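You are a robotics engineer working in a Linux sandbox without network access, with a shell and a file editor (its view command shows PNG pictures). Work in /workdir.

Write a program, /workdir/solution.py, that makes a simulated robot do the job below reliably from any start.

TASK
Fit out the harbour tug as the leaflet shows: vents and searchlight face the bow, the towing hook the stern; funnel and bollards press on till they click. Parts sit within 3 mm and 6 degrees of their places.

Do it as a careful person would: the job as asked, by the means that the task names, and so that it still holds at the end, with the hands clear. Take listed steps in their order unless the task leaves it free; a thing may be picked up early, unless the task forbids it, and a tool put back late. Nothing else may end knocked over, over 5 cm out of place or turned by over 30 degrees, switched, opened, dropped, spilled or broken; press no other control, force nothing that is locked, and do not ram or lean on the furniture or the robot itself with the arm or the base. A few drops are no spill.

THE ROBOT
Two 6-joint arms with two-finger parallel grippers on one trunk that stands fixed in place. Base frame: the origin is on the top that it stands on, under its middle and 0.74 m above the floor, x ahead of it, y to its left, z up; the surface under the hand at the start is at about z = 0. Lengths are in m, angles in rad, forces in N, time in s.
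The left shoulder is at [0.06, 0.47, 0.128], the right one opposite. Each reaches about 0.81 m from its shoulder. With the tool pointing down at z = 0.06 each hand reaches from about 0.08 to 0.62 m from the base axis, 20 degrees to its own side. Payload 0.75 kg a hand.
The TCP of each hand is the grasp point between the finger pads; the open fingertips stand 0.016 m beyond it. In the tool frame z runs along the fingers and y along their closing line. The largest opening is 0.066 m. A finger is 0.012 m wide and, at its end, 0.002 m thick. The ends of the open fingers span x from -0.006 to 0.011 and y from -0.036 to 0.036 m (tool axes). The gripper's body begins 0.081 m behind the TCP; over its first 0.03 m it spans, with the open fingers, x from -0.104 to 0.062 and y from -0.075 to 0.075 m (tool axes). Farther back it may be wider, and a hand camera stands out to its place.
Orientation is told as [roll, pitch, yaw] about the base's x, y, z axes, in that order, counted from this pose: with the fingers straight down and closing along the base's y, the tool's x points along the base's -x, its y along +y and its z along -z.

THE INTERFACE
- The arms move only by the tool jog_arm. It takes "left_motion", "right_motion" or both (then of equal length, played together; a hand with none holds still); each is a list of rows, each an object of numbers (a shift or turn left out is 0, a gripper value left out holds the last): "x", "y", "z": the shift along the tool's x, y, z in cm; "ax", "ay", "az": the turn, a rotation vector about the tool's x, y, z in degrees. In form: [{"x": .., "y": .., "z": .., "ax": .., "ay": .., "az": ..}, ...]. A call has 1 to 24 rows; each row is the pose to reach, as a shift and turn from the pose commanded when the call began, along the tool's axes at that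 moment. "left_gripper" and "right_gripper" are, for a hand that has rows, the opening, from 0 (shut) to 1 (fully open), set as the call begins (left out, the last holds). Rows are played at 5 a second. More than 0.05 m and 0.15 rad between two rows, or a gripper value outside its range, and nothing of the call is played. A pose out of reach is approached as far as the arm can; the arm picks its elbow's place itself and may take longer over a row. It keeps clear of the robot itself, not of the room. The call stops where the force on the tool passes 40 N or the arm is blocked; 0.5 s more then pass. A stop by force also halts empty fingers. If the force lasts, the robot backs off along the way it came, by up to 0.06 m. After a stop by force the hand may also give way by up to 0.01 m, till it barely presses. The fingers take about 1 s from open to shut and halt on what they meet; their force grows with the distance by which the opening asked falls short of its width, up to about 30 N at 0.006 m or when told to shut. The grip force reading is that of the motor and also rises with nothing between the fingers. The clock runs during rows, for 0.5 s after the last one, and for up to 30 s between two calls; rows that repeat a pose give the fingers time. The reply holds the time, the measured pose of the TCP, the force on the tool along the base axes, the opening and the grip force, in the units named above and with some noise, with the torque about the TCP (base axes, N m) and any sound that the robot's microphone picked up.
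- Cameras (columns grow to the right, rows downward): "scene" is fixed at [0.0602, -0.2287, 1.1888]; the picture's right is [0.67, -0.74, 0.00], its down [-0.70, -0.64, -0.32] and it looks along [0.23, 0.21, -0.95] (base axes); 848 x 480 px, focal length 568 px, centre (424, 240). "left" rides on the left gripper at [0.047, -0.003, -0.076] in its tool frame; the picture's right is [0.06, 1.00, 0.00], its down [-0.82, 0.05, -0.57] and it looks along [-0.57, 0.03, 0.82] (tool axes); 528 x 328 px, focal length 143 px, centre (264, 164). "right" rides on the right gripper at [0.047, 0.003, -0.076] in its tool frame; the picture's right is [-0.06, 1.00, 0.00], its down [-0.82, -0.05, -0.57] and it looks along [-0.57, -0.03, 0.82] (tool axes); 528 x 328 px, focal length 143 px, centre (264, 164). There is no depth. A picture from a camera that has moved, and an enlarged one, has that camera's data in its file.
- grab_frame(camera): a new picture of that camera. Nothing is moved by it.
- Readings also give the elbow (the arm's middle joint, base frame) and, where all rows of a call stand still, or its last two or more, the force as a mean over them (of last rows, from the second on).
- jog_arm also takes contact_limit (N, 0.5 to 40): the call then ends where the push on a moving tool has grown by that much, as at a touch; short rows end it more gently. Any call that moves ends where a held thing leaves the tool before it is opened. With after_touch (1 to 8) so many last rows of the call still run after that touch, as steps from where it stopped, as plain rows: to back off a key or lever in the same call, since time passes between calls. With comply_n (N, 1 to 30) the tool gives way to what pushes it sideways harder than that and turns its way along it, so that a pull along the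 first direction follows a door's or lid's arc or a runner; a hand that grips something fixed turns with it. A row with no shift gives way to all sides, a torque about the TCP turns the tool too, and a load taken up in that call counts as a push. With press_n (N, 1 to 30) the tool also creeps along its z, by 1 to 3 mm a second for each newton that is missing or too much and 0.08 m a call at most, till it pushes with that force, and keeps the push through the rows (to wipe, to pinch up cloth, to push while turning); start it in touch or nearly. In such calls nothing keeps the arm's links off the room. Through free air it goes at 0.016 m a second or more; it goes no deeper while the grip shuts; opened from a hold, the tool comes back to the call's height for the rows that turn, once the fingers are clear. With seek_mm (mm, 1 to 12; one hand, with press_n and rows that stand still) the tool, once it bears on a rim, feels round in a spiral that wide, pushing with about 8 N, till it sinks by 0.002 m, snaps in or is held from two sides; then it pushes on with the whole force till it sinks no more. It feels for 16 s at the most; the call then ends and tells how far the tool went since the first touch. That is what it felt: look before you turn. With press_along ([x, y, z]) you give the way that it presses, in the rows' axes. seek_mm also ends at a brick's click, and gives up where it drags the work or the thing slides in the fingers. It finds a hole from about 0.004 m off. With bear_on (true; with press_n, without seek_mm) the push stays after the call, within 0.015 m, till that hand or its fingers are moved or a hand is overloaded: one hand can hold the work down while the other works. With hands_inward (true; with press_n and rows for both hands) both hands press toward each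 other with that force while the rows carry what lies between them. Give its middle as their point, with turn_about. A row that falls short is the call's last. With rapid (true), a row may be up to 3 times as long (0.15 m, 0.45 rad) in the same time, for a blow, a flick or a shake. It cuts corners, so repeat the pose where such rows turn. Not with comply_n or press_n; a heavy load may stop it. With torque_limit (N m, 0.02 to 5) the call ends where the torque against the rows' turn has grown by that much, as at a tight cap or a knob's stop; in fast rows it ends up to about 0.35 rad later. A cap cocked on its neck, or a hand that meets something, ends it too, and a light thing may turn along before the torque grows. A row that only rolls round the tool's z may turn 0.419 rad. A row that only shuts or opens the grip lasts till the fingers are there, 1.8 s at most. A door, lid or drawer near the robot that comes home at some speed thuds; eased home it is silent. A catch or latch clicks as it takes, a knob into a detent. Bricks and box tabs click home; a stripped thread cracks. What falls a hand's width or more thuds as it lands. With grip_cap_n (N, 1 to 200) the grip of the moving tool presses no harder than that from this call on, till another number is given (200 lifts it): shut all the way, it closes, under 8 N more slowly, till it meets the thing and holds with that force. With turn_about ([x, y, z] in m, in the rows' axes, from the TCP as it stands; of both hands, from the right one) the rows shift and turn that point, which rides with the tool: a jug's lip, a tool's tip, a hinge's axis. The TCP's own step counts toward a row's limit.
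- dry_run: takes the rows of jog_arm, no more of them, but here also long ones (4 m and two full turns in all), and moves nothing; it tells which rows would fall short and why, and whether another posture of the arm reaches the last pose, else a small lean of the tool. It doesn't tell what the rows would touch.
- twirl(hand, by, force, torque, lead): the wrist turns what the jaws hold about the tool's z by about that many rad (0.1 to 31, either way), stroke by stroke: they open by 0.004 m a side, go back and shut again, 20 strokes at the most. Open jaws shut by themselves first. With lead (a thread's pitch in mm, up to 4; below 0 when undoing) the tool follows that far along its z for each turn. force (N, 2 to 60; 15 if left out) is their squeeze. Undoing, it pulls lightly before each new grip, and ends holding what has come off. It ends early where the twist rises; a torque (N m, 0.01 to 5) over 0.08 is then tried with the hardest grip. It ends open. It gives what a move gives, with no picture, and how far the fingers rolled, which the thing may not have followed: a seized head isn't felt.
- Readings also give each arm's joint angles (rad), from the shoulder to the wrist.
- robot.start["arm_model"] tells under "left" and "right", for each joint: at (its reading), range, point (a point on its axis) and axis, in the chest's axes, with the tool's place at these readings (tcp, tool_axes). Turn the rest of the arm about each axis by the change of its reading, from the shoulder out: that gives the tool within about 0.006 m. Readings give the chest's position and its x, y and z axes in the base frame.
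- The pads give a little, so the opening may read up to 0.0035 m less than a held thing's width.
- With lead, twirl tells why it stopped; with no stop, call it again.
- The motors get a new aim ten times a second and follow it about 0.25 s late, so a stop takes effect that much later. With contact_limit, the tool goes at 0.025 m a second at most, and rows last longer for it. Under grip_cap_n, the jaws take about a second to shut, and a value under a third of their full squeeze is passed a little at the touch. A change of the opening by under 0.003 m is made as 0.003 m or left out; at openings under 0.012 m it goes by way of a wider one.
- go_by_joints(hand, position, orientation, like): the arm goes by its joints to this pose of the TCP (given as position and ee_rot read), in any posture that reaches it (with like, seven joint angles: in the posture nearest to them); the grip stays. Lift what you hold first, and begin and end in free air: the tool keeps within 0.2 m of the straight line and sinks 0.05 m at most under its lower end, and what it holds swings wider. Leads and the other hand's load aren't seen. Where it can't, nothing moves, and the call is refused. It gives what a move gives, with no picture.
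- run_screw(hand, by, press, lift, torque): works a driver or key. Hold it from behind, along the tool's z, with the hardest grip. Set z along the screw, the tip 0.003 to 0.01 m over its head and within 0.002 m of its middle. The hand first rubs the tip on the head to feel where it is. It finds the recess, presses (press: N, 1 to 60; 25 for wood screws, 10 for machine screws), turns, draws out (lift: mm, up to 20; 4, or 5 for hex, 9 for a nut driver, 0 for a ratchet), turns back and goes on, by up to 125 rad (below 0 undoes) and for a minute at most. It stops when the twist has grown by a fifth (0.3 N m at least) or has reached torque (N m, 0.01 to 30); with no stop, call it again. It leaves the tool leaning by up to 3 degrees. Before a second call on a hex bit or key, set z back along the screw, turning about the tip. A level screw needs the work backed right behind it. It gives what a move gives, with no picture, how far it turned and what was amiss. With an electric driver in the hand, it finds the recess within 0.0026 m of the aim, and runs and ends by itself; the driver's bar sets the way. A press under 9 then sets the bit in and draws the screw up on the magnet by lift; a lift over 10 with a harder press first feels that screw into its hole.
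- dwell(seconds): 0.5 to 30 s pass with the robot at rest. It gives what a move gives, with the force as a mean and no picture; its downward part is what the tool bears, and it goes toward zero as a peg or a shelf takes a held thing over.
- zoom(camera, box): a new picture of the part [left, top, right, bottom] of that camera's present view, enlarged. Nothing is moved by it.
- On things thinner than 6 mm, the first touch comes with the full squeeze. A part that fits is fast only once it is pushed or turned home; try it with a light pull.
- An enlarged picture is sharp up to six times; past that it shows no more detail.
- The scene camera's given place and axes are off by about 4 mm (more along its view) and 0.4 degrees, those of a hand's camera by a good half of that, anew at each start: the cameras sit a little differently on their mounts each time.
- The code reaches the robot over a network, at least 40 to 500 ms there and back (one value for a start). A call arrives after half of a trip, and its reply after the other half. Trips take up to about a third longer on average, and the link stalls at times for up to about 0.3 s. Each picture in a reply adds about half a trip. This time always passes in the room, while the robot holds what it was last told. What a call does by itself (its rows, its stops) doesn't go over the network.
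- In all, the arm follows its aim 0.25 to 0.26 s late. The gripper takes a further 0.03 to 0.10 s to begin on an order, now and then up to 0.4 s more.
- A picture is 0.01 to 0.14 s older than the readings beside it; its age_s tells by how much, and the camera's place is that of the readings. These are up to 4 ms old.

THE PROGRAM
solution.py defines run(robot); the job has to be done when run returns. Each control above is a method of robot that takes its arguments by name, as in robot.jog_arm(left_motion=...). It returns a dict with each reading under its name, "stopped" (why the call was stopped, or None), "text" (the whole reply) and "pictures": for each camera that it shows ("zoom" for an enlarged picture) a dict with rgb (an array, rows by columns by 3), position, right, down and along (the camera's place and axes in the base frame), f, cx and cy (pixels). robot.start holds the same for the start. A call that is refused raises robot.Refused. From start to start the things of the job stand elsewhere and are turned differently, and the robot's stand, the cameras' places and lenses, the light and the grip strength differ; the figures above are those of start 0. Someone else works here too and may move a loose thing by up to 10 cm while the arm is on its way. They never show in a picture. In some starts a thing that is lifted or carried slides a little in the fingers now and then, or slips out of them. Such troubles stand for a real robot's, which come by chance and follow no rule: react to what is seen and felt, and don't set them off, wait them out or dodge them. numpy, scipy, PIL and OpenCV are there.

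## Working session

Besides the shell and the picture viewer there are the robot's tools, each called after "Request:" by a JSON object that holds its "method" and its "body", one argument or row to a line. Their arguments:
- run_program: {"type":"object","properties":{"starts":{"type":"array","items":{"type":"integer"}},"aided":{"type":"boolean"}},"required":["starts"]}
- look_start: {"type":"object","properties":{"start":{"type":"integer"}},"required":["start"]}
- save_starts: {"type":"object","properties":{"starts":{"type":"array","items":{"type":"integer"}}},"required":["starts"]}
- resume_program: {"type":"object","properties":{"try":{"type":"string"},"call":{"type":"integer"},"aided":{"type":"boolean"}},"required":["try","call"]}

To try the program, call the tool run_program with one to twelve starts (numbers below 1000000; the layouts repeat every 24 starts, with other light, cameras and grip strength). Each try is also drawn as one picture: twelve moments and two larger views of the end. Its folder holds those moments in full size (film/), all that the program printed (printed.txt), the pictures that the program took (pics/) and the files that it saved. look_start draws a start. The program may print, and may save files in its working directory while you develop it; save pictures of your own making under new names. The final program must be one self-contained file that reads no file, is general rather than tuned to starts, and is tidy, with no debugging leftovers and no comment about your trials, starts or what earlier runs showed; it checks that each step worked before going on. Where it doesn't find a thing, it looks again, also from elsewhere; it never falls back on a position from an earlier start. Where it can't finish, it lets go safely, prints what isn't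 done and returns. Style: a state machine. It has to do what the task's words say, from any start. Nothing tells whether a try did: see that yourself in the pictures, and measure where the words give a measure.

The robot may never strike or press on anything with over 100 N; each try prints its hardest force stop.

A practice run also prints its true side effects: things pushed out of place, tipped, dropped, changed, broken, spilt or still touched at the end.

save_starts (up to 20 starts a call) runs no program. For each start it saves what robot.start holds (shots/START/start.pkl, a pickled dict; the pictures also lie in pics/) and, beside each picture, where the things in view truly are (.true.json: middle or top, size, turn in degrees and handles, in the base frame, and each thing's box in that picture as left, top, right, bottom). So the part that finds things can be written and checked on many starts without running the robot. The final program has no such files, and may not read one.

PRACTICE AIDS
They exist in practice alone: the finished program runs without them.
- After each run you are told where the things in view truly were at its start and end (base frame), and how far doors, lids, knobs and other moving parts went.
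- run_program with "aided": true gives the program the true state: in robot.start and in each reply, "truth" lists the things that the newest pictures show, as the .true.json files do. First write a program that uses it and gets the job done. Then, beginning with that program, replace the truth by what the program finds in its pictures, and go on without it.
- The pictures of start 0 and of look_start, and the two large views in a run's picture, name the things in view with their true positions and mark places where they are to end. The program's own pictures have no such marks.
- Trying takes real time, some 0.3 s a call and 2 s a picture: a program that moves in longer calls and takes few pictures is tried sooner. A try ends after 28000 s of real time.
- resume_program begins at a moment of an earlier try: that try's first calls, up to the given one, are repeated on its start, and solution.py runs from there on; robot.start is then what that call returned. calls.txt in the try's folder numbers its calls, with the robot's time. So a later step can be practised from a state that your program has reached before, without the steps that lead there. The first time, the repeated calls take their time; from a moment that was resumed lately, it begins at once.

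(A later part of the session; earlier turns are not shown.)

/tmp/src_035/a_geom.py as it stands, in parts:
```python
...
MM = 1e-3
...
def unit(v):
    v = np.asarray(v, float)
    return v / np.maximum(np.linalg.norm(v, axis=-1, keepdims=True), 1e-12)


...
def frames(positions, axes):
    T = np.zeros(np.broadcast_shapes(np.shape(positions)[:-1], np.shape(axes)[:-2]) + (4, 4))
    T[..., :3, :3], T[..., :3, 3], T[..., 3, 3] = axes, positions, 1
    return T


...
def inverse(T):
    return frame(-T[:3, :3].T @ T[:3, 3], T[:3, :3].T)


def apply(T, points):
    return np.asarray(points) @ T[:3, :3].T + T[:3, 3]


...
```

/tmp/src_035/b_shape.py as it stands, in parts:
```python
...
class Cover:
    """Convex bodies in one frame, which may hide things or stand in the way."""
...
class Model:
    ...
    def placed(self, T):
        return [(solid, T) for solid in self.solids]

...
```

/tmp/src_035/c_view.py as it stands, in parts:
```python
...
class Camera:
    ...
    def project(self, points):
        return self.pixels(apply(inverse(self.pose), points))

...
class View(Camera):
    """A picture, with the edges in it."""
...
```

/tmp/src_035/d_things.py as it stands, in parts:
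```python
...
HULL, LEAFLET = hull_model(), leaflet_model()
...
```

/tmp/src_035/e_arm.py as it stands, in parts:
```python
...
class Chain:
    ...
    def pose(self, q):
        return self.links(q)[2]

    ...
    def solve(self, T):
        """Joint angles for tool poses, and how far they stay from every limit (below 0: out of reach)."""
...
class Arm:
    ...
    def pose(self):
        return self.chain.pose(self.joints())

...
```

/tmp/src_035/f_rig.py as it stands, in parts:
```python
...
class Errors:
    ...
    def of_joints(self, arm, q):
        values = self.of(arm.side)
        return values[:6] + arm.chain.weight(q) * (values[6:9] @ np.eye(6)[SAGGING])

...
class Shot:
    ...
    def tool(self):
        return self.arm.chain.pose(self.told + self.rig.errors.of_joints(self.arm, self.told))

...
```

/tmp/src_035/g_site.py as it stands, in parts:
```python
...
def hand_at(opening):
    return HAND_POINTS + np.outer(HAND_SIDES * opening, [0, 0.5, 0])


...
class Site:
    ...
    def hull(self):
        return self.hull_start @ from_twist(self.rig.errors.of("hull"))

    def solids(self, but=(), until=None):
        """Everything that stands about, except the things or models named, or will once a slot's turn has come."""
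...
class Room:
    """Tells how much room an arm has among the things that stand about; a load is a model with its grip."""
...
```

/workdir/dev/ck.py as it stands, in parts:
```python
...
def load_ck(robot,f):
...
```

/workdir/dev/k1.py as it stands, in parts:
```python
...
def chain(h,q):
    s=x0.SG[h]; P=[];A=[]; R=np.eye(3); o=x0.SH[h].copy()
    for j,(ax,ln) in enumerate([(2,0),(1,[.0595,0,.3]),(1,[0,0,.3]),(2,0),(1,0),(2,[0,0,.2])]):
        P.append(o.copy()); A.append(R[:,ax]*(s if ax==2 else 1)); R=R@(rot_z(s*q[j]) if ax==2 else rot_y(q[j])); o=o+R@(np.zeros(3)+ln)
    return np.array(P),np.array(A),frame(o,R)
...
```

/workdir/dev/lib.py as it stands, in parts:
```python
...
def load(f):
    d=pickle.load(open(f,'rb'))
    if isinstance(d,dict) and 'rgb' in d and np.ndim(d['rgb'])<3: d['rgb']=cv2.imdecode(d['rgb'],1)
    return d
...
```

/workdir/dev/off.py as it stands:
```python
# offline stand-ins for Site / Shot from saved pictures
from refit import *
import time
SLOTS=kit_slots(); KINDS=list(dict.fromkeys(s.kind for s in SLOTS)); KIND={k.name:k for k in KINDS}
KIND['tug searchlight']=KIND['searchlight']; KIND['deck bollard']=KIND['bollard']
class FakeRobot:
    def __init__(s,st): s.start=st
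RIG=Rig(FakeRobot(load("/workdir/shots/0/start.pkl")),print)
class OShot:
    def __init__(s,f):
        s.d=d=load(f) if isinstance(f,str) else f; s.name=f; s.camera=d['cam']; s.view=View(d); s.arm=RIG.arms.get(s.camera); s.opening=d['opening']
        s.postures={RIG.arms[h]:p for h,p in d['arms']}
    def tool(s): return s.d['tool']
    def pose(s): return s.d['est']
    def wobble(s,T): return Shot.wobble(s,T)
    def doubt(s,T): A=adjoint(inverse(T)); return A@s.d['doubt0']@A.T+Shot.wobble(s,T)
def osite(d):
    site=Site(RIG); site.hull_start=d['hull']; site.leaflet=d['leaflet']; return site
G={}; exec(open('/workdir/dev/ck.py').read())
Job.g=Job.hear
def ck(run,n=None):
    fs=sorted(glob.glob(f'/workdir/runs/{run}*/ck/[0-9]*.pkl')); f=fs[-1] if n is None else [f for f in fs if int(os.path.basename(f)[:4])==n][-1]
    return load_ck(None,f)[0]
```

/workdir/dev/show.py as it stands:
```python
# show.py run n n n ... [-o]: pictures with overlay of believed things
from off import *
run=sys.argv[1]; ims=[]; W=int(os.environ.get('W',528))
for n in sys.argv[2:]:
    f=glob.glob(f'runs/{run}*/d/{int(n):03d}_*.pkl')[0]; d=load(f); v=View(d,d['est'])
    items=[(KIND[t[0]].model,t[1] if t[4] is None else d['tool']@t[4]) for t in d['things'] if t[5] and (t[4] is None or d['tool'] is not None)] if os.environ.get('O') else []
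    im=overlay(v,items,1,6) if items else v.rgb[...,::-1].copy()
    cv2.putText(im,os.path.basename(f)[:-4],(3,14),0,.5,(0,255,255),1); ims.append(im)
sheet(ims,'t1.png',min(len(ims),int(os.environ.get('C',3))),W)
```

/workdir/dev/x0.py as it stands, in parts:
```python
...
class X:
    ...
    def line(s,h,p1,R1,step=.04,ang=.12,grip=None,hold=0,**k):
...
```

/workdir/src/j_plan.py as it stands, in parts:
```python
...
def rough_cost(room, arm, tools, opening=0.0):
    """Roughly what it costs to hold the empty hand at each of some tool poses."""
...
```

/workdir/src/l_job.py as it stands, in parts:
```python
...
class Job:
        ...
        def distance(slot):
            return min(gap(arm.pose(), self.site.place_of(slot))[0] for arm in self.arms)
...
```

```bash
cd /workdir; cat > dev/s2.py <<'EOF'
from pv2 import *
import time
job,state,calls=load_ck(None,f'/workdir/runs/035_start2025/ck/0243_choose.pkl')
site=job.site; arms=list(site.rig.arms.values())
print(arms[0].chain.limits)
rng=np.random.default_rng(0)
R=Rotation.random(60000,random_state=1).as_matrix(); R=R[R[:,2,2]<-0.3]
room=Room(site.solids(site.things))
for x in range(420,475,6):
    row=''
    for y in range(-100,121,20):
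        tools=frames(np.array([x,y,6])*MM-R@TIPS,R); 
        n=[np.isfinite(rough_cost(room,a,tools)).sum() for a in arms]
        row+=f' {n[0]:3d}/{n[1]:<3d}'
    print(x,row)
print('   ',''.join(f' {y:5d}  ' for y in range(-100,121,20)))
tools=frames(np.array([436,-35,6])*MM-R@TIPS,R); a=arms[1]; c=rough_cost(room,a,tools)
for k in np.argsort(c)[:12]: print(round(c[k],1),tools[k,:3,2].round(2),tools[k,:3,0].round(2),a.chain.solve(tools[k])[0].round(2))
EOF
python3 dev/s2.py
```

```text
[[-2.9543  2.9543]
 [-1.7151  1.1217]
 [ 0.1349  3.0067]
 [-2.9543  2.9543]
 [-1.7326  2.0991]
 [-2.9543  2.9543]]
420    0/78    0/6     0/1     0/0     0/0     0/0     0/0     0/0     0/0     0/0     2/0    40/0  
426    0/221   0/71    0/8     0/2     0/0     0/0     0/0     0/0     0/0    15/0    43/0   125/0  
432    0/367   0/175   0/54    0/9     0/0     0/0     0/0     5/0    23/0    51/0   113/0   230/0  
438    0/541   0/288   0/110   0/48    0/13    1/3     4/0    12/0    41/0   107/0   206/0   341/0  
444    0/720   0/423   0/201   0/94    1/36    2/12   12/1    43/0    83/0   158/0   299/0   484/0  
450    0/905   0/548   1/309   2/159   4/84   10/31   34/9    75/4   150/1   250/0   419/0   674/0  
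456    0/1087   0/725   3/426   5/222   9/121  21/67   56/23  145/7   245/5   357/0   585/0   889/0  
462    0/1252   3/852   6/558  15/303  28/161  51/81  106/29  206/21  360/12  503/2   756/0   1060/0  
468    0/1388   2/984   8/653  23/405  38/223  94/121 160/47  274/22  443/12  657/1   854/0   1189/0  
474    0/1506   1/1099  13/731  33/478  58/272 124/148 195/74  332/35  534/11  755/0   970/0   1260/0  
      -100     -80     -60     -40     -20       0      20      40      60      80     100     120  
4.2 [-0.54  0.52 -0.66] [ 0.83  0.21 -0.52] [ 0.58  1.09  0.7   0.82  1.6  -2.69]
4.9 [-0.53  0.51 -0.68] [ 0.85  0.25 -0.47] [ 0.59  1.07  0.71  0.79  1.58 -2.75]
5.4 [-0.53  0.53 -0.66] [ 0.85  0.32 -0.42] [ 0.58  1.07  0.74  0.82  1.57 -2.85]
5.7 [-0.51  0.51 -0.69] [ 0.81  0.02 -0.58] [ 0.59  1.05  0.74  0.78  1.56 -2.5 ]
6.0 [-0.49  0.59 -0.64] [ 0.8   0.02 -0.59] [ 0.57  0.99  0.9   0.87  1.45 -2.58]
6.0 [-0.53  0.59 -0.62] [ 0.74 -0.04 -0.67] [ 0.56  1.04  0.82  0.89  1.52 -2.46]
6.1 [-0.51  0.58 -0.64] [ 0.86  0.31 -0.4 ] [ 0.57  1.02  0.86  0.86  1.49 -2.92]
6.1 [-0.53  0.56 -0.64] [-0.3  -0.83 -0.48] [ 0.57  1.08  0.73  0.85  1.55 -0.97]
6.8 [-0.48  0.62 -0.62] [-0.26 -0.77 -0.58] [ 0.56  1.    0.91  0.91  1.43 -1.15]
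7.0 [-0.47  0.51 -0.73] [-0.85 -0.02  0.53] [0.6  1.03 0.78 0.75 1.5  0.61]
7.7 [-0.47  0.44 -0.76] [ 0.87  0.12 -0.48] [ 0.62  1.04  0.72  0.69  1.55 -2.59]
7.8 [-0.46  0.61 -0.64] [-0.17 -0.77 -0.61] [ 0.57  0.98  0.92  0.88  1.42 -1.23]
```

```bash
cd /workdir; awk '$1>=372 && $1<=398' runs/035_start2025/log.txt | cut -c1-170; sed -n 228,241p runs/035_start2025/calls.txt | cut -c1-220; sed -n 20,45p dev/log.py; grep -h "grasp False" runs/0{29,30,31,34,35}_*/log.txt | cut -c1-100; grep -H "approach" runs/0{27,28,29,30,31,34,35}_*/log.txt | grep -E "\[[0-9]+d o[0-9]+ c([89]|1[0-9]|2[0-9])\." | cut -c6-150
```

```text
 372.4       move [-0.1  0.2  0.1  0.1  0.  -0.1]  
 372.4 choose @227
 372.4 plan_move @227
 372.4 approach @227 bollard right w22 [40d o8 c15.6 side sk21|7d o14 c0.2] stage [443. -26.   8.]
 379.4    #104 confirm bollard sup0.68 n152 tint0.38 sh1.00 s41 [-0.1  1.   0.2  0.   0.   0.3]
 379.4 pick @229
 381.2       move [-0.8 -0.9  0.1 -0.1 -0.1 -0. ]  
 384.0       move [ 1.   1.3 -0.6 -0.2 -0.  -0. ]  
 385.7       move [ 3.7 -2.4  3.8  0.4 -0.3 -0.4]  
 387.0       move [ 3.7 -2.4  3.7  0.2 -0.1 -0.6]  
 388.1       move [ 3.7 -2.4  3.7  0.2 -0.1 -0.6]  
 393.0 EVENT    grasp False bollard w 4.8 of 22.0
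 396.8       move [ 1.2  0.5 -1.  -0.2 -0.2 -0.3]  
 396.8 look_about @239
 396.8 EVENT look_about bollard
 396.8    #107 found bollard [438. -13.   8.] up0.0 sh1.00 True
 396.8 search_deck @243
 396.8 inspect @243
 396.8 choose @243
 396.8 plan_move @243
 396.8 approach @243 engine casing left w58 [0d o8 c0.0 sk0|0d o8 c0.0] seat [366. 399.  24.]
228 379.4 s jog_arm
229 379.8 s zoom
230 381.2 s jog_arm
231 382.6 s jog_arm
232 384.0 s jog_arm
233 385.7 s jog_arm
234 387.0 s jog_arm
235 388.1 s jog_arm
236 391.6 s jog_arm
237 393.0 s jog_arm
238 395.3 s jog_arm
239 396.8 s jog_arm
240 397.1 s grab_frame
241 397.6 s zoom
    d.update(cam=camera,est=s.pose(),tool=s.tool() if s.arm else None,opening=s.opening if s.arm else None,hull=site.hull() if site.hull_start is not None else None,leaflet=site.leaflet,
      arms=[(a.side,p) for a,p in s.postures.items()],doubt0=s.reach(np.eye(4))@rig.errors.cov@s.reach(np.eye(4)).T,state=G.get('state'),slot=site.slots.index(job.slot) if job.slot else None,seat=job.seat,
      things=[(t.kind.name,t.pose,t.cov,site.slots.index(t.slot) if t.slot else None,t.grip if t.holder else None,t is job.thing) for t in site.things])
    pickle.dump(d,open(f"d/{n:03d}_{G.get('state')}.pkl",'wb'))
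wrapf('__init__',_shot,Shot)
def _call(r,s,control,**k):
    G['calls']=G.get('calls',0)+1
    if r.get('stopped'): log('   STOP',control,r['stopped'])
    for l in r.get('text','').split('\n'):
        if l.startswith('heard') or l and not l.startswith(('time','left','right','chest','stop')) and control not in('zoom','grab_frame'):
            log('   TEXT',l)
            if 'thud' in l: event('thud in',G.get('state'),G['job'].thing.kind.name if G['job'].thing else '')
wrapf('call',_call,Rig)
_follow=Arm.follow
def follow(s,path,pace=.04,push=None,*a,**k):
    q0,a0=s.told_joints(),s.motors.solve(s.aim)[0]; r=_follow(s,path,pace,push,*a,**k); P=np.atleast_2d(path)
    MOVES.append(dict(side=s.side,t=s.rig.reading['time'],q0=q0,a0=a0,path=P-s.rig.errors.of_joints(s,P),q=s.told_joints(),aim=s.motors.solve(s.aim)[0],push=push,pace=pace,stopped=r,state=G.get('state'),load=bool(s.load),force=s.rig.reading[s.side+'_force']))
    if G.get('state') in VERBOSE: log('      move',btw(s.chain.pose(P[-1]),s.pose()),f"push {-push[2]:.0f}" if push is not None else '',s.rig.reading[s.side+'_force'] if push is not None else '')
    return r
Arm.follow=follow; VERBOSE=('pick','insert','set_down','press','shove')
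def fs(f): return 'None' if f is None else f'sup{f.support:.2f} n{f.count} tint{f.tinted:.2f} sh{f.shown:.2f} s{f.score:.0f}'
def _confirm(f,s,kind,T,cov):
    if G.get('voting'): return
    if G.get('state') in ('verify','align','press') or G.get('state')=='approach' and T is G['job'].thing.pose: log(f'   #{s.shot.n} confirm',kind.name,fs(f),btw(T,f.pose))
wrapf('confirm',_confirm,Search)
_vote=Search.vote
 310.1 EVENT    grasp False deckhouse w 66.0 of 58.0
 354.2 EVENT    grasp False bollard w 27.7 of 12.0
 309.7 EVENT    grasp False bollard w 0.9 of 12.0
 348.5 EVENT    grasp False bollard w 0.0 of 22.0
 316.3 EVENT    grasp False lifeboat w 0.0 of 25.3
 340.0 EVENT    grasp False engine casing w 0.0 of 58.0
 805.5 EVENT    grasp False towing post w 19.0 of 14.0
 668.3 EVENT    grasp False towing post w 18.6 of 14.0
 393.0 EVENT    grasp False bollard w 4.8 of 22.0
027_start36/log.txt: 121.0 approach @95 drive motor right w21 [27d o26 c9.0 sk32|22d o14 c0.7] seat [468.  -1.  14.]
027_start37/log.txt: 340.9 approach @253 bollard left w12 [40d o18 c8.5 sk14|53d o15 c2.3] stage [457.   4.   7.]
027_start38/log.txt: 276.7 approach @253 bollard left w12 [37d o8 c10.7 sk8|38d o15 c2.1] stage [462.  18.   7.]
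027_start38/log.txt: 302.4 approach @270 bollard left w12 [44d o8 c12.0 sk16|45d o15 c2.8] stage [462.  18.   6.]
027_start45/log.txt: 631.0 approach @379 bollard left w12 [47d o6 c8.0 side sk0|45d o6 c3.2] seat [288.   2.   8.]
027_start46/log.txt: 262.9 approach @237 bollard right w12 [15d o15 c12.5 sk28|0d o14 c0.0] stage [468. -41.   7.]
027_start57/log.txt: 276.0 approach @215 bollard left w12 [31d o9 c11.1 sk16|33d o7 c4.8] stage [462.  29.   7.]
027_start57/log.txt: 292.0 approach @219 bollard left w12 [31d o9 c9.4 sk16|30d o16 c2.7] stage [464.  28.   9.]
028_start49/log.txt:1394.5 approach @899 searchlight left w13 [68d o9 c12.5 sk28|33d o16 c2.9] stage [413.  34.  91.]
028_start49/log.txt:1422.5 approach @910 searchlight left w15 [69d o12 c10.7 sk24|38d o14 c1.3] seat [406.  24. 109.]
028_start55/log.txt:1927.5 approach @1286 searchlight left w16 [56d o19 c8.8 side sk24|48d o14 c7.9] stage [305.  22. 118.]
028_start55/log.txt:1948.8 approach @1294 searchlight left w16 [63d o14 c9.8 side sk24|40d o14 c3.0] stage [305.  21. 118.]
028_start55/log.txt:1974.4 approach @1301 searchlight left w13 [55d o17 c8.1 side sk21|48d o16 c4.1] stage [304.  21. 118.]
028_start69/log.txt:1012.0 approach @742 mast right w7 [49d o15 c8.9 sk8|45d o14 c1.7] seat [534.  -5.   5.]
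028_start70/log.txt: 386.8 approach @261 bollard right w22 [38d o11 c10.3 sk14|7d o14 c0.2] stage [467. -41.   6.]
028_start71/log.txt: 278.8 approach @253 cowl vent left w13 [45d o14 c8.4 sk0|41d o14 c3.8] stage [149. 190.  18.]
028_start81/log.txt: 360.0 approach @247 bollard left w12 [31d o9 c11.3 sk16|33d o7 c4.8] stage [463.  30.   6.]
029_start60/log.txt: 137.0 approach @112 drive motor right w21 [27d o26 c9.6 sk32|23d o14 c0.7] seat [467.  -0.  14.]
029_start61/log.txt: 765.0 approach @557 bollard left w12 [51d o12 c14.0 sk21|38d o15 c1.3] stage [455. -32.   7.]
029_start62/log.txt: 333.6 approach @240 bollard left w12 [43d o15 c12.6 sk21|45d o15 c2.8] stage [460.  18.   7.]
029_start62/log.txt: 357.1 approach @254 bollard left w12 [44d o8 c12.7 sk16|45d o15 c2.8] stage [462.  18.   4.]
029_start62/log.txt: 367.2 approach @256 bollard left w12 [45d o8 c10.9 sk16|45d o15 c2.8] stage [461.  16.   6.]
030_start1006/log.txt: 315.2 approach @241 bollard right w22 [37d o16 c9.7 sk14|7d o14 c0.2] stage [467. -42.   7.]
030_start1017/log.txt: 292.7 approach @221 bollard left w12 [31d o9 c10.7 sk16|33d o7 c5.7] stage [464.  30.   6.]
030_start1017/log.txt: 328.5 approach @251 bollard left w22 [16d o13 c8.9 sk21|0d o14 c0.0] stage [467.  29.   7.]
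031_start1020/log.txt:  99.3 approach @117 drive motor right w21 [34d o27 c9.3 sk32|30d o14 c1.0] seat [468.  -2.  16.]
031_start1021/log.txt: 269.0 approach @273 bollard left w12 [47d o13 c16.6 sk28|38d o14 c1.3] stage [456. -27.   7.]
031_start1021/log.txt: 402.3 approach @332 bollard left w12 [50d o12 c13.3 sk21|38d o15 c1.3] stage [454. -30.   8.]
031_start1022/log.txt: 359.3 approach @221 bollard left w12 [43d o15 c12.9 sk21|45d o15 c2.8] stage [460.  18.   7.]
031_start1033/log.txt: 721.3 approach @537 towing post right w14 [28d o15 c8.0 sk28|15d o14 c0.3] stage [495. -15.  15.]
034_start1041/log.txt: 272.1 approach @219 bollard left w12 [31d o9 c9.9 sk16|30d o16 c2.2] stage [465.  31.   7.]
034_start1054/log.txt: 336.9 approach @258 bollard right w12 [23d o15 c11.4 sk16|0d o14 c0.0] stage [467. -40.   7.]
034_start1054/log.txt: 723.0 approach @484 bollard right w12 [23d o26 c14.7 side sk37|67d o9 c10.2] seat [ 329. -191.    6.]
034_start1055/log.txt:1049.4 approach @650 cowl vent left w9 [33d o22 c8.8 side sk28|23d o17 c0.7] seat [280.  93.  19.]
034_start1062/log.txt: 808.9 approach @565 towing post left w14 [25d o11 c9.0 sk24|8d o14 c0.1] seat [ 236. -125.   14.]
035_start2022/log.txt: 671.5 approach @530 towing post left w14 [25d o11 c9.8 sk24|8d o14 c0.1] seat [ 236. -124.   14.]
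035_start2025/log.txt: 307.6 approach @199 bollard left w22 [25d o10 c15.8 sk37|7d o14 c0.2] stage [462.  31.   7.]
035_start2025/log.txt: 372.4 approach @227 bollard right w22 [40d o8 c15.6 side sk21|7d o14 c0.2] stage [443. -26.   8.]
```

```bash
cd /workdir; cat src/b_shape.py; cat dev/off.py | head -40
```

```text
# ---------------------------------------------------------------- shapes


def oblong(z, length, width, x=0.0, y=0.0):
    """A level rectangular ring, sizes in mm."""
    return np.array([[x + sx * length / 2, y + sy * width / 2, z]
                     for sx, sy in ((1, 1), (-1, 1), (-1, -1), (1, -1))])


def oval(z, length, width=None, x=0.0, y=0.0, sides=20):
    """A level round or elliptic ring, sizes in mm."""
    a = (np.arange(sides) + 0.5) * 2 * np.pi / sides
    grow = 0.5 + 0.8 / sides ** 2
    return np.c_[x + grow * length * np.cos(a), y + grow * (width or length) * np.sin(a), np.full(sides, z)]


def edge_rows(a, b, left, right, radius=0.0, crease=1.0, rim=1.0, tone=(0, 0, 0)):
    """Edges as rows: two ends, two face normals, rounding, weights as a crease and as a rim, colour step."""
    return np.c_[a, b, left, right, np.outer(np.ones(len(a)), [radius, 0, rim, *tone])] + np.outer(
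        crease, np.arange(18) == 13)


class Solid:
    """A convex body lofted through rings (mm), with edges rounded by a radius; the rings named as seams don't show.

    The arms keep away from it by a berth (mm) more than from other bodies."""

    def __init__(self, rings, colour=None, radius=0.0, place=None, crease=0.6, seams=(), berth=0.0):
        rings = np.array(rings, float) * MM
        if place is not None:
            rings = apply(place, rings)
        self.colour, self.radius, self.berth, self.corners = colour, radius * MM, berth * MM, rings.reshape(-1, 3)
        centre = self.corners.mean(0)
        after = np.roll(rings, -1, 1)
        cells = (rings[:-1] + after[:-1] + rings[1:] + after[1:]) / 4
        sides = unit(np.cross(after[1:] - rings[:-1], rings[1:] - after[:-1]))
        sides *= np.sign(((cells - centre) * sides).sum(-1, keepdims=True))
        ends = rings[[0, -1]].mean(1)
        caps = unit(np.cross(rings[[0, -1], 0] - ends, rings[[0, -1], 1] - ends))
        caps *= np.sign(((ends - centre) * caps).sum(-1, keepdims=True))
        self.normals = np.r_[sides.reshape(-1, 3), caps]
        self.offsets = (self.corners @ self.normals.T).max(0) + self.radius
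        count = rings.shape[1]
        below = np.r_[np.tile(caps[0], (1, count, 1)), sides]
        above = np.r_[sides, np.tile(caps[1], (1, count, 1))]
        ends_a, ends_b, left, right = (
            np.r_[u.reshape(-1, 3), v.reshape(-1, 3)]
            for u, v in ((rings, rings[:-1]), (after, rings[1:]), (below, np.roll(sides, 1, 1)), (above, sides)))
        sharp = crease * ((left * right).sum(1) < np.cos(40 * DEG))
        self.edges = edge_rows(ends_a, ends_b, left, right, self.radius, sharp)
        for ring in seams:
            self.edges[ring * count:(ring + 1) * count, 13:15] = 0
        self.quads = np.stack([rings[:-1], after[:-1], after[1:], rings[1:]], 2).reshape(-1, 4, 3)
        self.rings, self.caps, self.sides = rings, caps, sides.reshape(-1, 3)

    def skin(self, pitch):
        """Points spread evenly over the surface, with their normals."""
        fans = [(np.broadcast_to(ring.mean(0), ring.shape), ring, np.roll(ring, -1, 0),
                 np.broadcast_to(cap, ring.shape)) for ring, cap in zip(self.rings[[0, -1]], self.caps)]
        fans += [(self.quads[:, 0], self.quads[:, k], self.quads[:, k + 1], self.sides) for k in (1, 2)]
        a, b, c, normal = (np.concatenate(part) for part in zip(*fans))
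        area = np.cumsum(np.linalg.norm(np.cross(b - a, c - a), axis=1) / 2)
        index = np.arange(max(4, int(area[-1] / pitch ** 2))) + 0.5
        k = np.searchsorted(area, index / len(index) * area[-1])
        u, v = np.sqrt(index * 0.7548777 % 1)[:, None], (index * 0.5698403 % 1)[:, None]
        return a[k] + u * (b[k] - a[k]) + u * v * (c[k] - b[k]) + self.radius * normal[k], normal[k]


def block(length, width, bottom, top, colour=None, radius=0.0, x=0.0, y=0.0, **more):
    return Solid([oblong(z, length - 2 * radius, width - 2 * radius, x, y) for z in (bottom + radius, top - radius)],
                 colour, radius, **more)


def turned(profile, colour=None, x=0.0, y=0.0, sides=20, **more):
    """A convex body of revolution from (height, diameter) pairs."""
    return Solid([oval(z, d, d, x, y, sides) for z, d in profile], colour, **more)


def drawn_lines(points, normal, other=None, **more):
    """Edge rows for a closed line (mm) on a face, or between two faces."""
    a = np.array(points, float) * MM
    left = np.broadcast_to(normal, a.shape)
    right = left if other is None else np.broadcast_to(other, a.shape)
    return edge_rows(a, np.roll(a, -1, 0), left, right, **more)


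class Cover:
    """Convex bodies in one frame, which may hide things or stand in the way."""

    def __init__(self, placed, with_berths=False):
        self.planes, low, high = [], [], []
        for solid, T in placed:
            normals, corners, berth = solid.normals @ T[:3, :3].T, apply(T, solid.corners), solid.berth * with_berths
            self.planes.append(np.c_[normals, solid.offsets + berth + normals @ T[:3, 3]].astype(np.float32))
            low.append(corners.min(0) - solid.radius - berth)
            high.append(corners.max(0) + solid.radius + berth)
        self.low, self.high = np.reshape(low, (-1, 3)), np.reshape(high, (-1, 3))

    def hides(self, points, eye, margin=0.0, own=None):
        """Which of the points the eye can't see; own numbers the body that each point lies on."""
        hidden, sights = np.zeros(len(points), bool), np.float32(points - eye)
        centres, radii = (self.low + self.high) / 2 - eye, np.linalg.norm(self.high - self.low, axis=1) / 2 + margin
        grazing = np.sqrt(np.maximum((centres ** 2).sum(1) - radii ** 2, 0)) - (np.linalg.norm(centres, axis=1) < radii)
        passed = np.float32(centres) @ (sights / np.linalg.norm(sights, axis=1)[:, None]).T > np.float32(grazing)[:, None]
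        if own is not None:
            passed &= own != np.arange(len(radii))[:, None]
        for k in np.nonzero(passed.any(1))[0]:
            rays = np.nonzero(passed[k] & ~hidden)[0]
            normals, limit = self.planes[k][:, :3], self.planes[k][:, 3:] + np.float32(margin)
            near = normals @ points[rays].T.astype(np.float32) - limit
            drop = near - (normals @ eye[:, None].astype(np.float32) - limit)
            falling = drop > 0
            cross = near / np.where(falling, drop, np.minimum(drop, -1e-9))
            enter, leave = np.where(falling, cross, 0).max(0, initial=0), np.where(falling, 1, cross).min(0, initial=1)
            hidden[rays] = enter < leave
        return hidden

    def distance(self, points, most):
        """At least how far each point is from the bodies, told up to most."""
        distance = np.full(len(points), most, np.float32)
        points = np.ascontiguousarray(points.T, np.float32)
        low, high = points.min(1, initial=np.inf), points.max(1, initial=-np.inf)
        for k in np.nonzero(((self.low - most < high) & (self.high + most > low)).all(1))[0]:
            boxed = np.maximum(self.low[k, :, None] - points, points - self.high[k, :, None]).max(0)
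            near = np.nonzero(boxed < distance)[0]
            planed = (self.planes[k][:, :3] @ points[:, near] - self.planes[k][:, 3:]).max(0)
            distance[near] = np.minimum(distance[near], np.maximum(planed, boxed[near]))
        return distance


class Model:
    """A rigid thing made of solids, of lines drawn on them, and of bulk whose edges aren't looked for."""

    def __init__(self, solids, lines=(), bulk=()):
        self.solids = list(solids) + list(bulk)
        self.edges = np.concatenate([s.edges for s in solids] + list(lines))
        self.owner = np.full(len(self.edges), -1)
        own = [k for k, s in enumerate(solids) for _ in s.edges]
        self.owner[:len(own)] = own
        self.cover = Cover(self.placed(np.eye(4)))
        self.low, self.high = self.cover.low.min(0), self.cover.high.max(0)
        self.centre, self.size = (self.low + self.high) / 2, self.high - self.low
        self.box = np.array([[x, y, z] for x in (0, 1) for y in (0, 1) for z in (0, 1)]) * self.size + self.low
        skins = [s.skin(max(np.sort(self.size)[1] / 12, 1.8 * MM)) for s in self.solids]
        points, normals = (np.concatenate(part) for part in zip(*skins))
        outer = self.cover.distance(points + 0.3 * MM * normals, MM) > 0
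        self.points, self.normals = points[outer], normals[outer]
        self.bearer = np.concatenate([np.full(len(p), k) for k, (p, _) in enumerate(skins)])[outer]
        self.colours = np.array([s.colour or "" for s in self.solids])[self.bearer]

    def placed(self, T):
        return [(solid, T) for solid in self.solids]

    def edge_samples(self, eye, step):
        """Edge numbers, shares along them and weights of the edge points that face the eye."""
        e = self.edges
        sight = eye - (e[:, 0:3] + e[:, 3:6]) / 2
        length = np.linalg.norm(np.cross(e[:, 3:6] - e[:, 0:3], sight), axis=1) / (sight ** 2).sum(1)
        sight = unit(sight)
        a, b = (sight * e[:, 6:9]).sum(1), (sight * e[:, 9:12]).sum(1)
        weight = np.where((a > 0) != (b > 0), e[:, 14], e[:, 13] * (np.minimum(a, b) > 0.12))
        shown = np.nonzero(weight > 0)[0]
        if not len(shown):
            return shown, np.zeros(0), np.zeros(0)
        total = np.cumsum(length[shown])
        at = np.arange(step / 2, total[-1], step)
        k = np.searchsorted(total, at)
        return shown[k], 1 - (total[k] - at) / length[shown[k]], weight[shown[k]]

    def edge_points(self, eye, index, share):
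        """Places and directions of edge samples, with the rounding as seen from the eye."""
        e = self.edges[index]
        way = unit(e[:, 3:6] - e[:, 0:3])
        points = e[:, 0:3] + share[:, None] * (e[:, 3:6] - e[:, 0:3])
        sight, out = eye - points, unit(e[:, 6:9] + e[:, 9:12])
        rim = ((sight * e[:, 6:9]).sum(1) > 0) != ((sight * e[:, 9:12]).sum(1) > 0)
        across = unit(np.cross(way, sight))
        across *= np.sign((across * out).sum(1, keepdims=True))
        return points + e[:, 12:13] * np.where(rim[:, None], across, out), way

    def outline(self, eye, step):
        """The visible edge points, their directions and weights, and the edges that they lie on."""
        index, share, weight = self.edge_samples(eye, step)
        points, way = self.edge_points(eye, index, share)
        keep = ~self.cover.hides(points, eye, -0.25 * MM, self.owner[index])
        return points[keep], way[keep], weight[keep], index[keep]

    def surface(self, eye):
        """The visible surface points that have a colour, and their colours."""
        keep = ((unit(eye - self.points) * self.normals).sum(1) > 0.3) & (self.colours != "")
        keep[keep] = ~self.cover.hides(self.points[keep], eye, 0.2 * MM, self.bearer[keep])
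        return self.points[keep], self.colours[keep]

# offline stand-ins for Site / Shot from saved pictures
from refit import *
import time
SLOTS=kit_slots(); KINDS=list(dict.fromkeys(s.kind for s in SLOTS)); KIND={k.name:k for k in KINDS}
KIND['tug searchlight']=KIND['searchlight']; KIND['deck bollard']=KIND['bollard']
class FakeRobot:
    def __init__(s,st): s.start=st
RIG=Rig(FakeRobot(load("/workdir/shots/0/start.pkl")),print)
class OShot:
    def __init__(s,f):
        s.d=d=load(f) if isinstance(f,str) else f; s.name=f; s.camera=d['cam']; s.view=View(d); s.arm=RIG.arms.get(s.camera); s.opening=d['opening']
        s.postures={RIG.arms[h]:p for h,p in d['arms']}
    def tool(s): return s.d['tool']
    def pose(s): return s.d['est']
    def wobble(s,T): return Shot.wobble(s,T)
    def doubt(s,T): A=adjoint(inverse(T)); return A@s.d['doubt0']@A.T+Shot.wobble(s,T)
def osite(d):
    site=Site(RIG); site.hull_start=d['hull']; site.leaflet=d['leaflet']; return site
G={}; exec(open('/workdir/dev/ck.py').read())
Job.g=Job.hear
def ck(run,n=None):
    fs=sorted(glob.glob(f'/workdir/runs/{run}*/ck/[0-9]*.pkl')); f=fs[-1] if n is None else [f for f in fs if int(os.path.basename(f)[:4])==n][-1]
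    return load_ck(None,f)[0]
```

```bash
cd /workdir; cat > dev/t9.py <<'EOF'
from off import *
st=np.arange(23); X=8-220*np.cos(np.pi*st/22)
Y=np.array([0, 12.84, 24.88, 36, 45.79, 54, 60.41, 64.97, 67.89, 69.41, 69.9, 69.9, 69.69, 68.09, 64.74, 59.3, 51.99,43.14, 33.12, 23.07, 13.26, 5.18, 0])
xs=np.arange(-200,220,.35); zs=np.arange(95,0,-.35)
out=[]
for f in glob.glob('runs/035_*/d/*.pkl')+glob.glob('runs/034_*/d/*.pkl'):
    d=pickle.load(open(f,'rb'))
    if d['hull'] is None or d['cam']=='scene': continue
    E=inverse(d['hull'])@d['est']; e=E[:3,3]*1e3
    if abs(e[1])<110 or e[2]>190: continue
    s=np.sign(e[1]); P=np.c_[X,s*Y,np.full(23,55)][3:-3]*MM
    L=apply(inverse(E),P); ok=(L[:,2]>.02)&(np.abs(L[:,0]/L[:,2]*d['f'])<d['cx'])&(np.abs(L[:,1]/L[:,2]*d['f'])<d['cy'])
    out.append(((ok*np.abs(unit(e*MM-P)[:,1])**2).sum(),f,s,e.round()))
out.sort(key=lambda o:-o[0]); ims=[]
for side in (1,-1):
  for sc,f,s,e in [o for o in out if o[2]==side][:2]:
    print(sc,f,e); d=load(f); v=View(d,d['est'])
    x,z=np.meshgrid(xs,zs); P=apply(d['hull'],np.stack([x,s*(np.interp(x,X,Y)+5),z],-1)*MM)
    im=cv2.remap(v.rgb[...,::-1].copy(),v.project(P).astype(np.float32),None,cv2.INTER_LINEAR); im=np.uint8(255*(im/255)**.5)
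    for k in range(-200,220,20): cv2.putText(im,str(k),(int((k+200)/.35),12),0,.35,(0,255,0)); cv2.line(im,(int((k+200)/.35),0),(int((k+200)/.35),20),(0,255,0))
    for k in range(10,90,10): cv2.putText(im,'_'+str(k),(0,int((95-k)/.35)),0,.35,(0,255,0))
    ims.append(im)
cv2.imwrite('t1.png',np.concatenate(ims))
pickle.dump(out,open('/tmp/sideviews.pkl','wb'))
EOF
python3 dev/t9.py
```

```text
7.361762783952262 runs/035_start2025/d/098_look_about.pkl [-76. 174. 121.]
6.680793628845557 runs/035_start2022/d/246_approach.pkl [-151.  214.  109.]
11.75887017618969 runs/035_start2020/d/143_approach.pkl [-220. -393.   56.]
11.723127488055525 runs/034_start1060/d/174_approach.pkl [-222. -395.   54.]
```

View /workdir/t1.png

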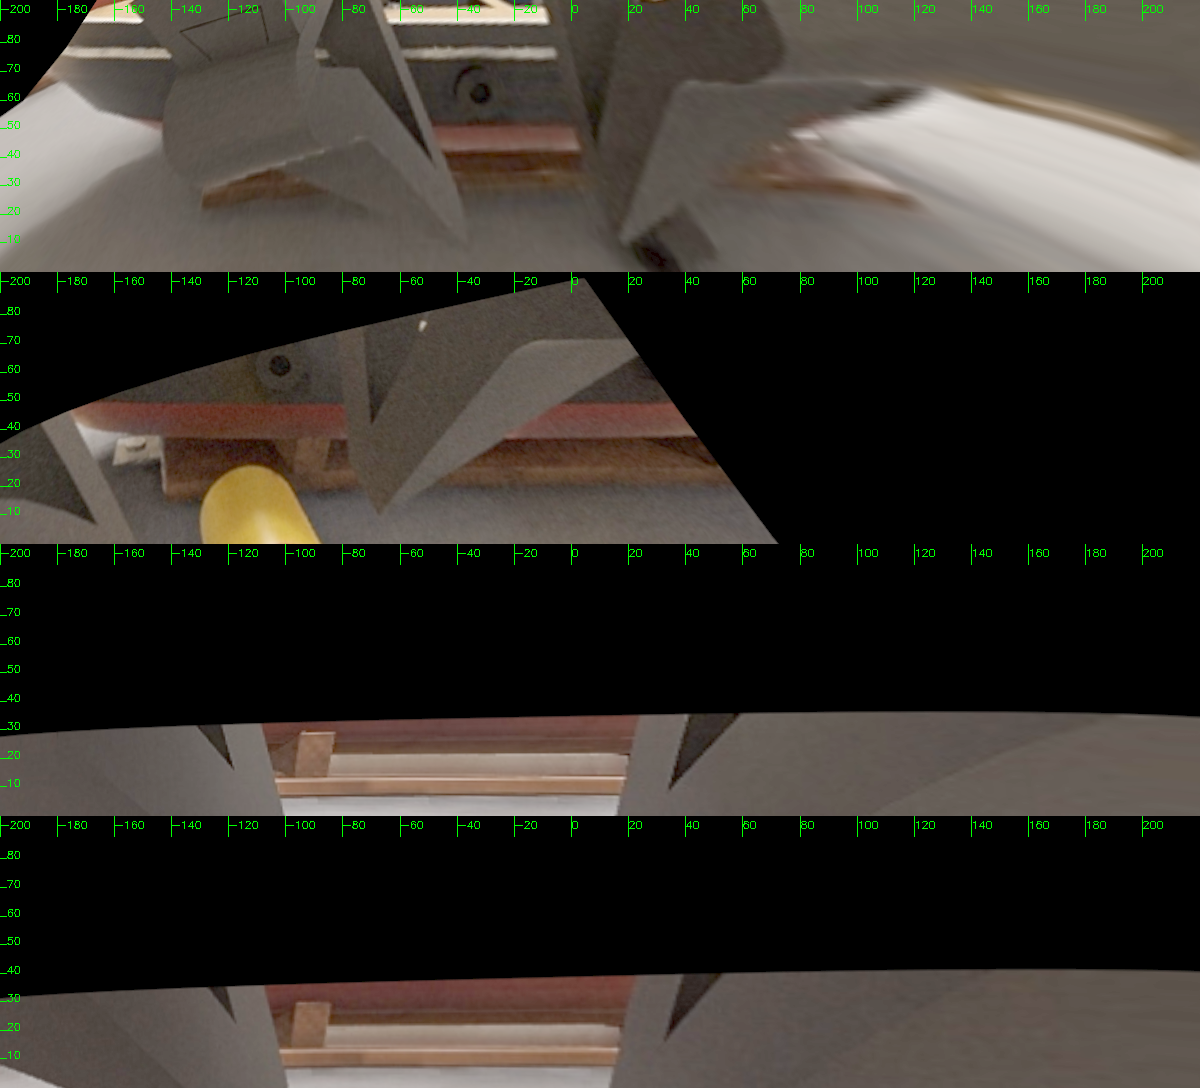

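```bash
cd /workdir; cat > dev/s4.py <<'EOF'
from pv2 import *
job,state,calls=load_ck(None,f'/workdir/runs/035_start2025/ck/0239_look_about.pkl')
site=job.site; arm=job.arm; take=job.move.take; t=job.thing
M=[m for m in pickle.load(open('runs/035_start2025/moves.pkl','rb')) if 380<m['t']<398]
print('tool',take.tool.round(3),'open',take.opening,'empty',take.empty,'cost',take.cost)
H=Cover(HULL.placed(site.hull())); B=Cover(t.model.placed(t.pose))
for m in M:
    q=m['q']+site.rig.errors.of_joints(arm,m['q']); T=arm.chain.pose(q); P=apply(T,hand_at(take.opening))
    dh=H.distance(P,.05); db=B.distance(P,.05)
    print(m['t'],m['force'],'hull',round(dh.min()*1e3,1),(apply(inverse(site.hull()),P[dh.argmin()])*1e3).round(),(hand_at(take.opening)[dh.argmin()]*1e3).round(),'boll',round(db.min()*1e3,1),'floor',round(P[:,2].min()*1e3,1),((m['aim']-m['q'])*1e3).round())
P=apply(take.tool,hand_at(take.opening)); print(H.distance(P,.05).min(),B.distance(P,.05).min(),P[:,2].min())
for s in (1,-1): print(apply(take.tool,TIPS+[0,s*take.opening/2,0])*1e3)
print(apply(t.pose,[0,0,0])*1e3,apply(t.pose,[0,0,.022])*1e3)
EOF
python3 dev/s4.py; O=1 C=3 W=528 python3 dev/show.py 035_start2025 105 106 107
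```

```text
tool [[-0.84   0.307 -0.447  0.451]
 [ 0.073  0.882  0.466 -0.031]
 [ 0.537  0.359 -0.763  0.017]
 [ 0.     0.     0.     1.   ]] open 0.02958971272522634 empty [ 0.0134 -0.014   0.0229] cost 15.557700166067496
381.2 [-12.7, -8.8, 1.5] hull 11.3 [107.  82.  75.] [ 26. -36. -45.] boll 19.1 floor 20.6 [  2.  15. -61.  10.  20.  16.]
384.0 [3.0, 2.3, 2.7] hull 6.7 [103.  73.  58.] [ 26. -44. -45.] boll 3.8 floor 6.2 [-0. -7. -4.  9. -0. -6.]
385.7 [25.8, 16.7, -2.4] hull 5.6 [101.  70.  53.] [ 26. -42. -45.] boll 2.4 floor 1.4 [  9. -35.  -7.   3.   2.  -0.]
387.0 [-8.7, -7.3, 4.4] hull 5.5 [102.  70.  53.] [ 26. -44. -45.] boll 2.2 floor 1.3 [ 10.   3. -25.  -1.   6.   3.]
388.1 [-13.8, -11.7, 7.3] hull 5.5 [102.  70.  53.] [ 26. -44. -45.] boll 2.2 floor 1.3 [ 12.   5. -22.  -2.   3.  -3.]
396.8 [-20.9, -12.5, 1.5] hull 12.8 [106.  83.  74.] [ 26. -36. -45.] boll 17.7 floor 19.5 [ -2.  -5. -18.   5.   5.  -0.]
0.003088981 0.002560407 -0.0023528641311637497
[445.8605 -10.5029  11.2964]
[436.7854 -36.5872   0.6755]
[446.3939 -14.9812   8.2294] [438.6199 -35.5619   8.2414]
```

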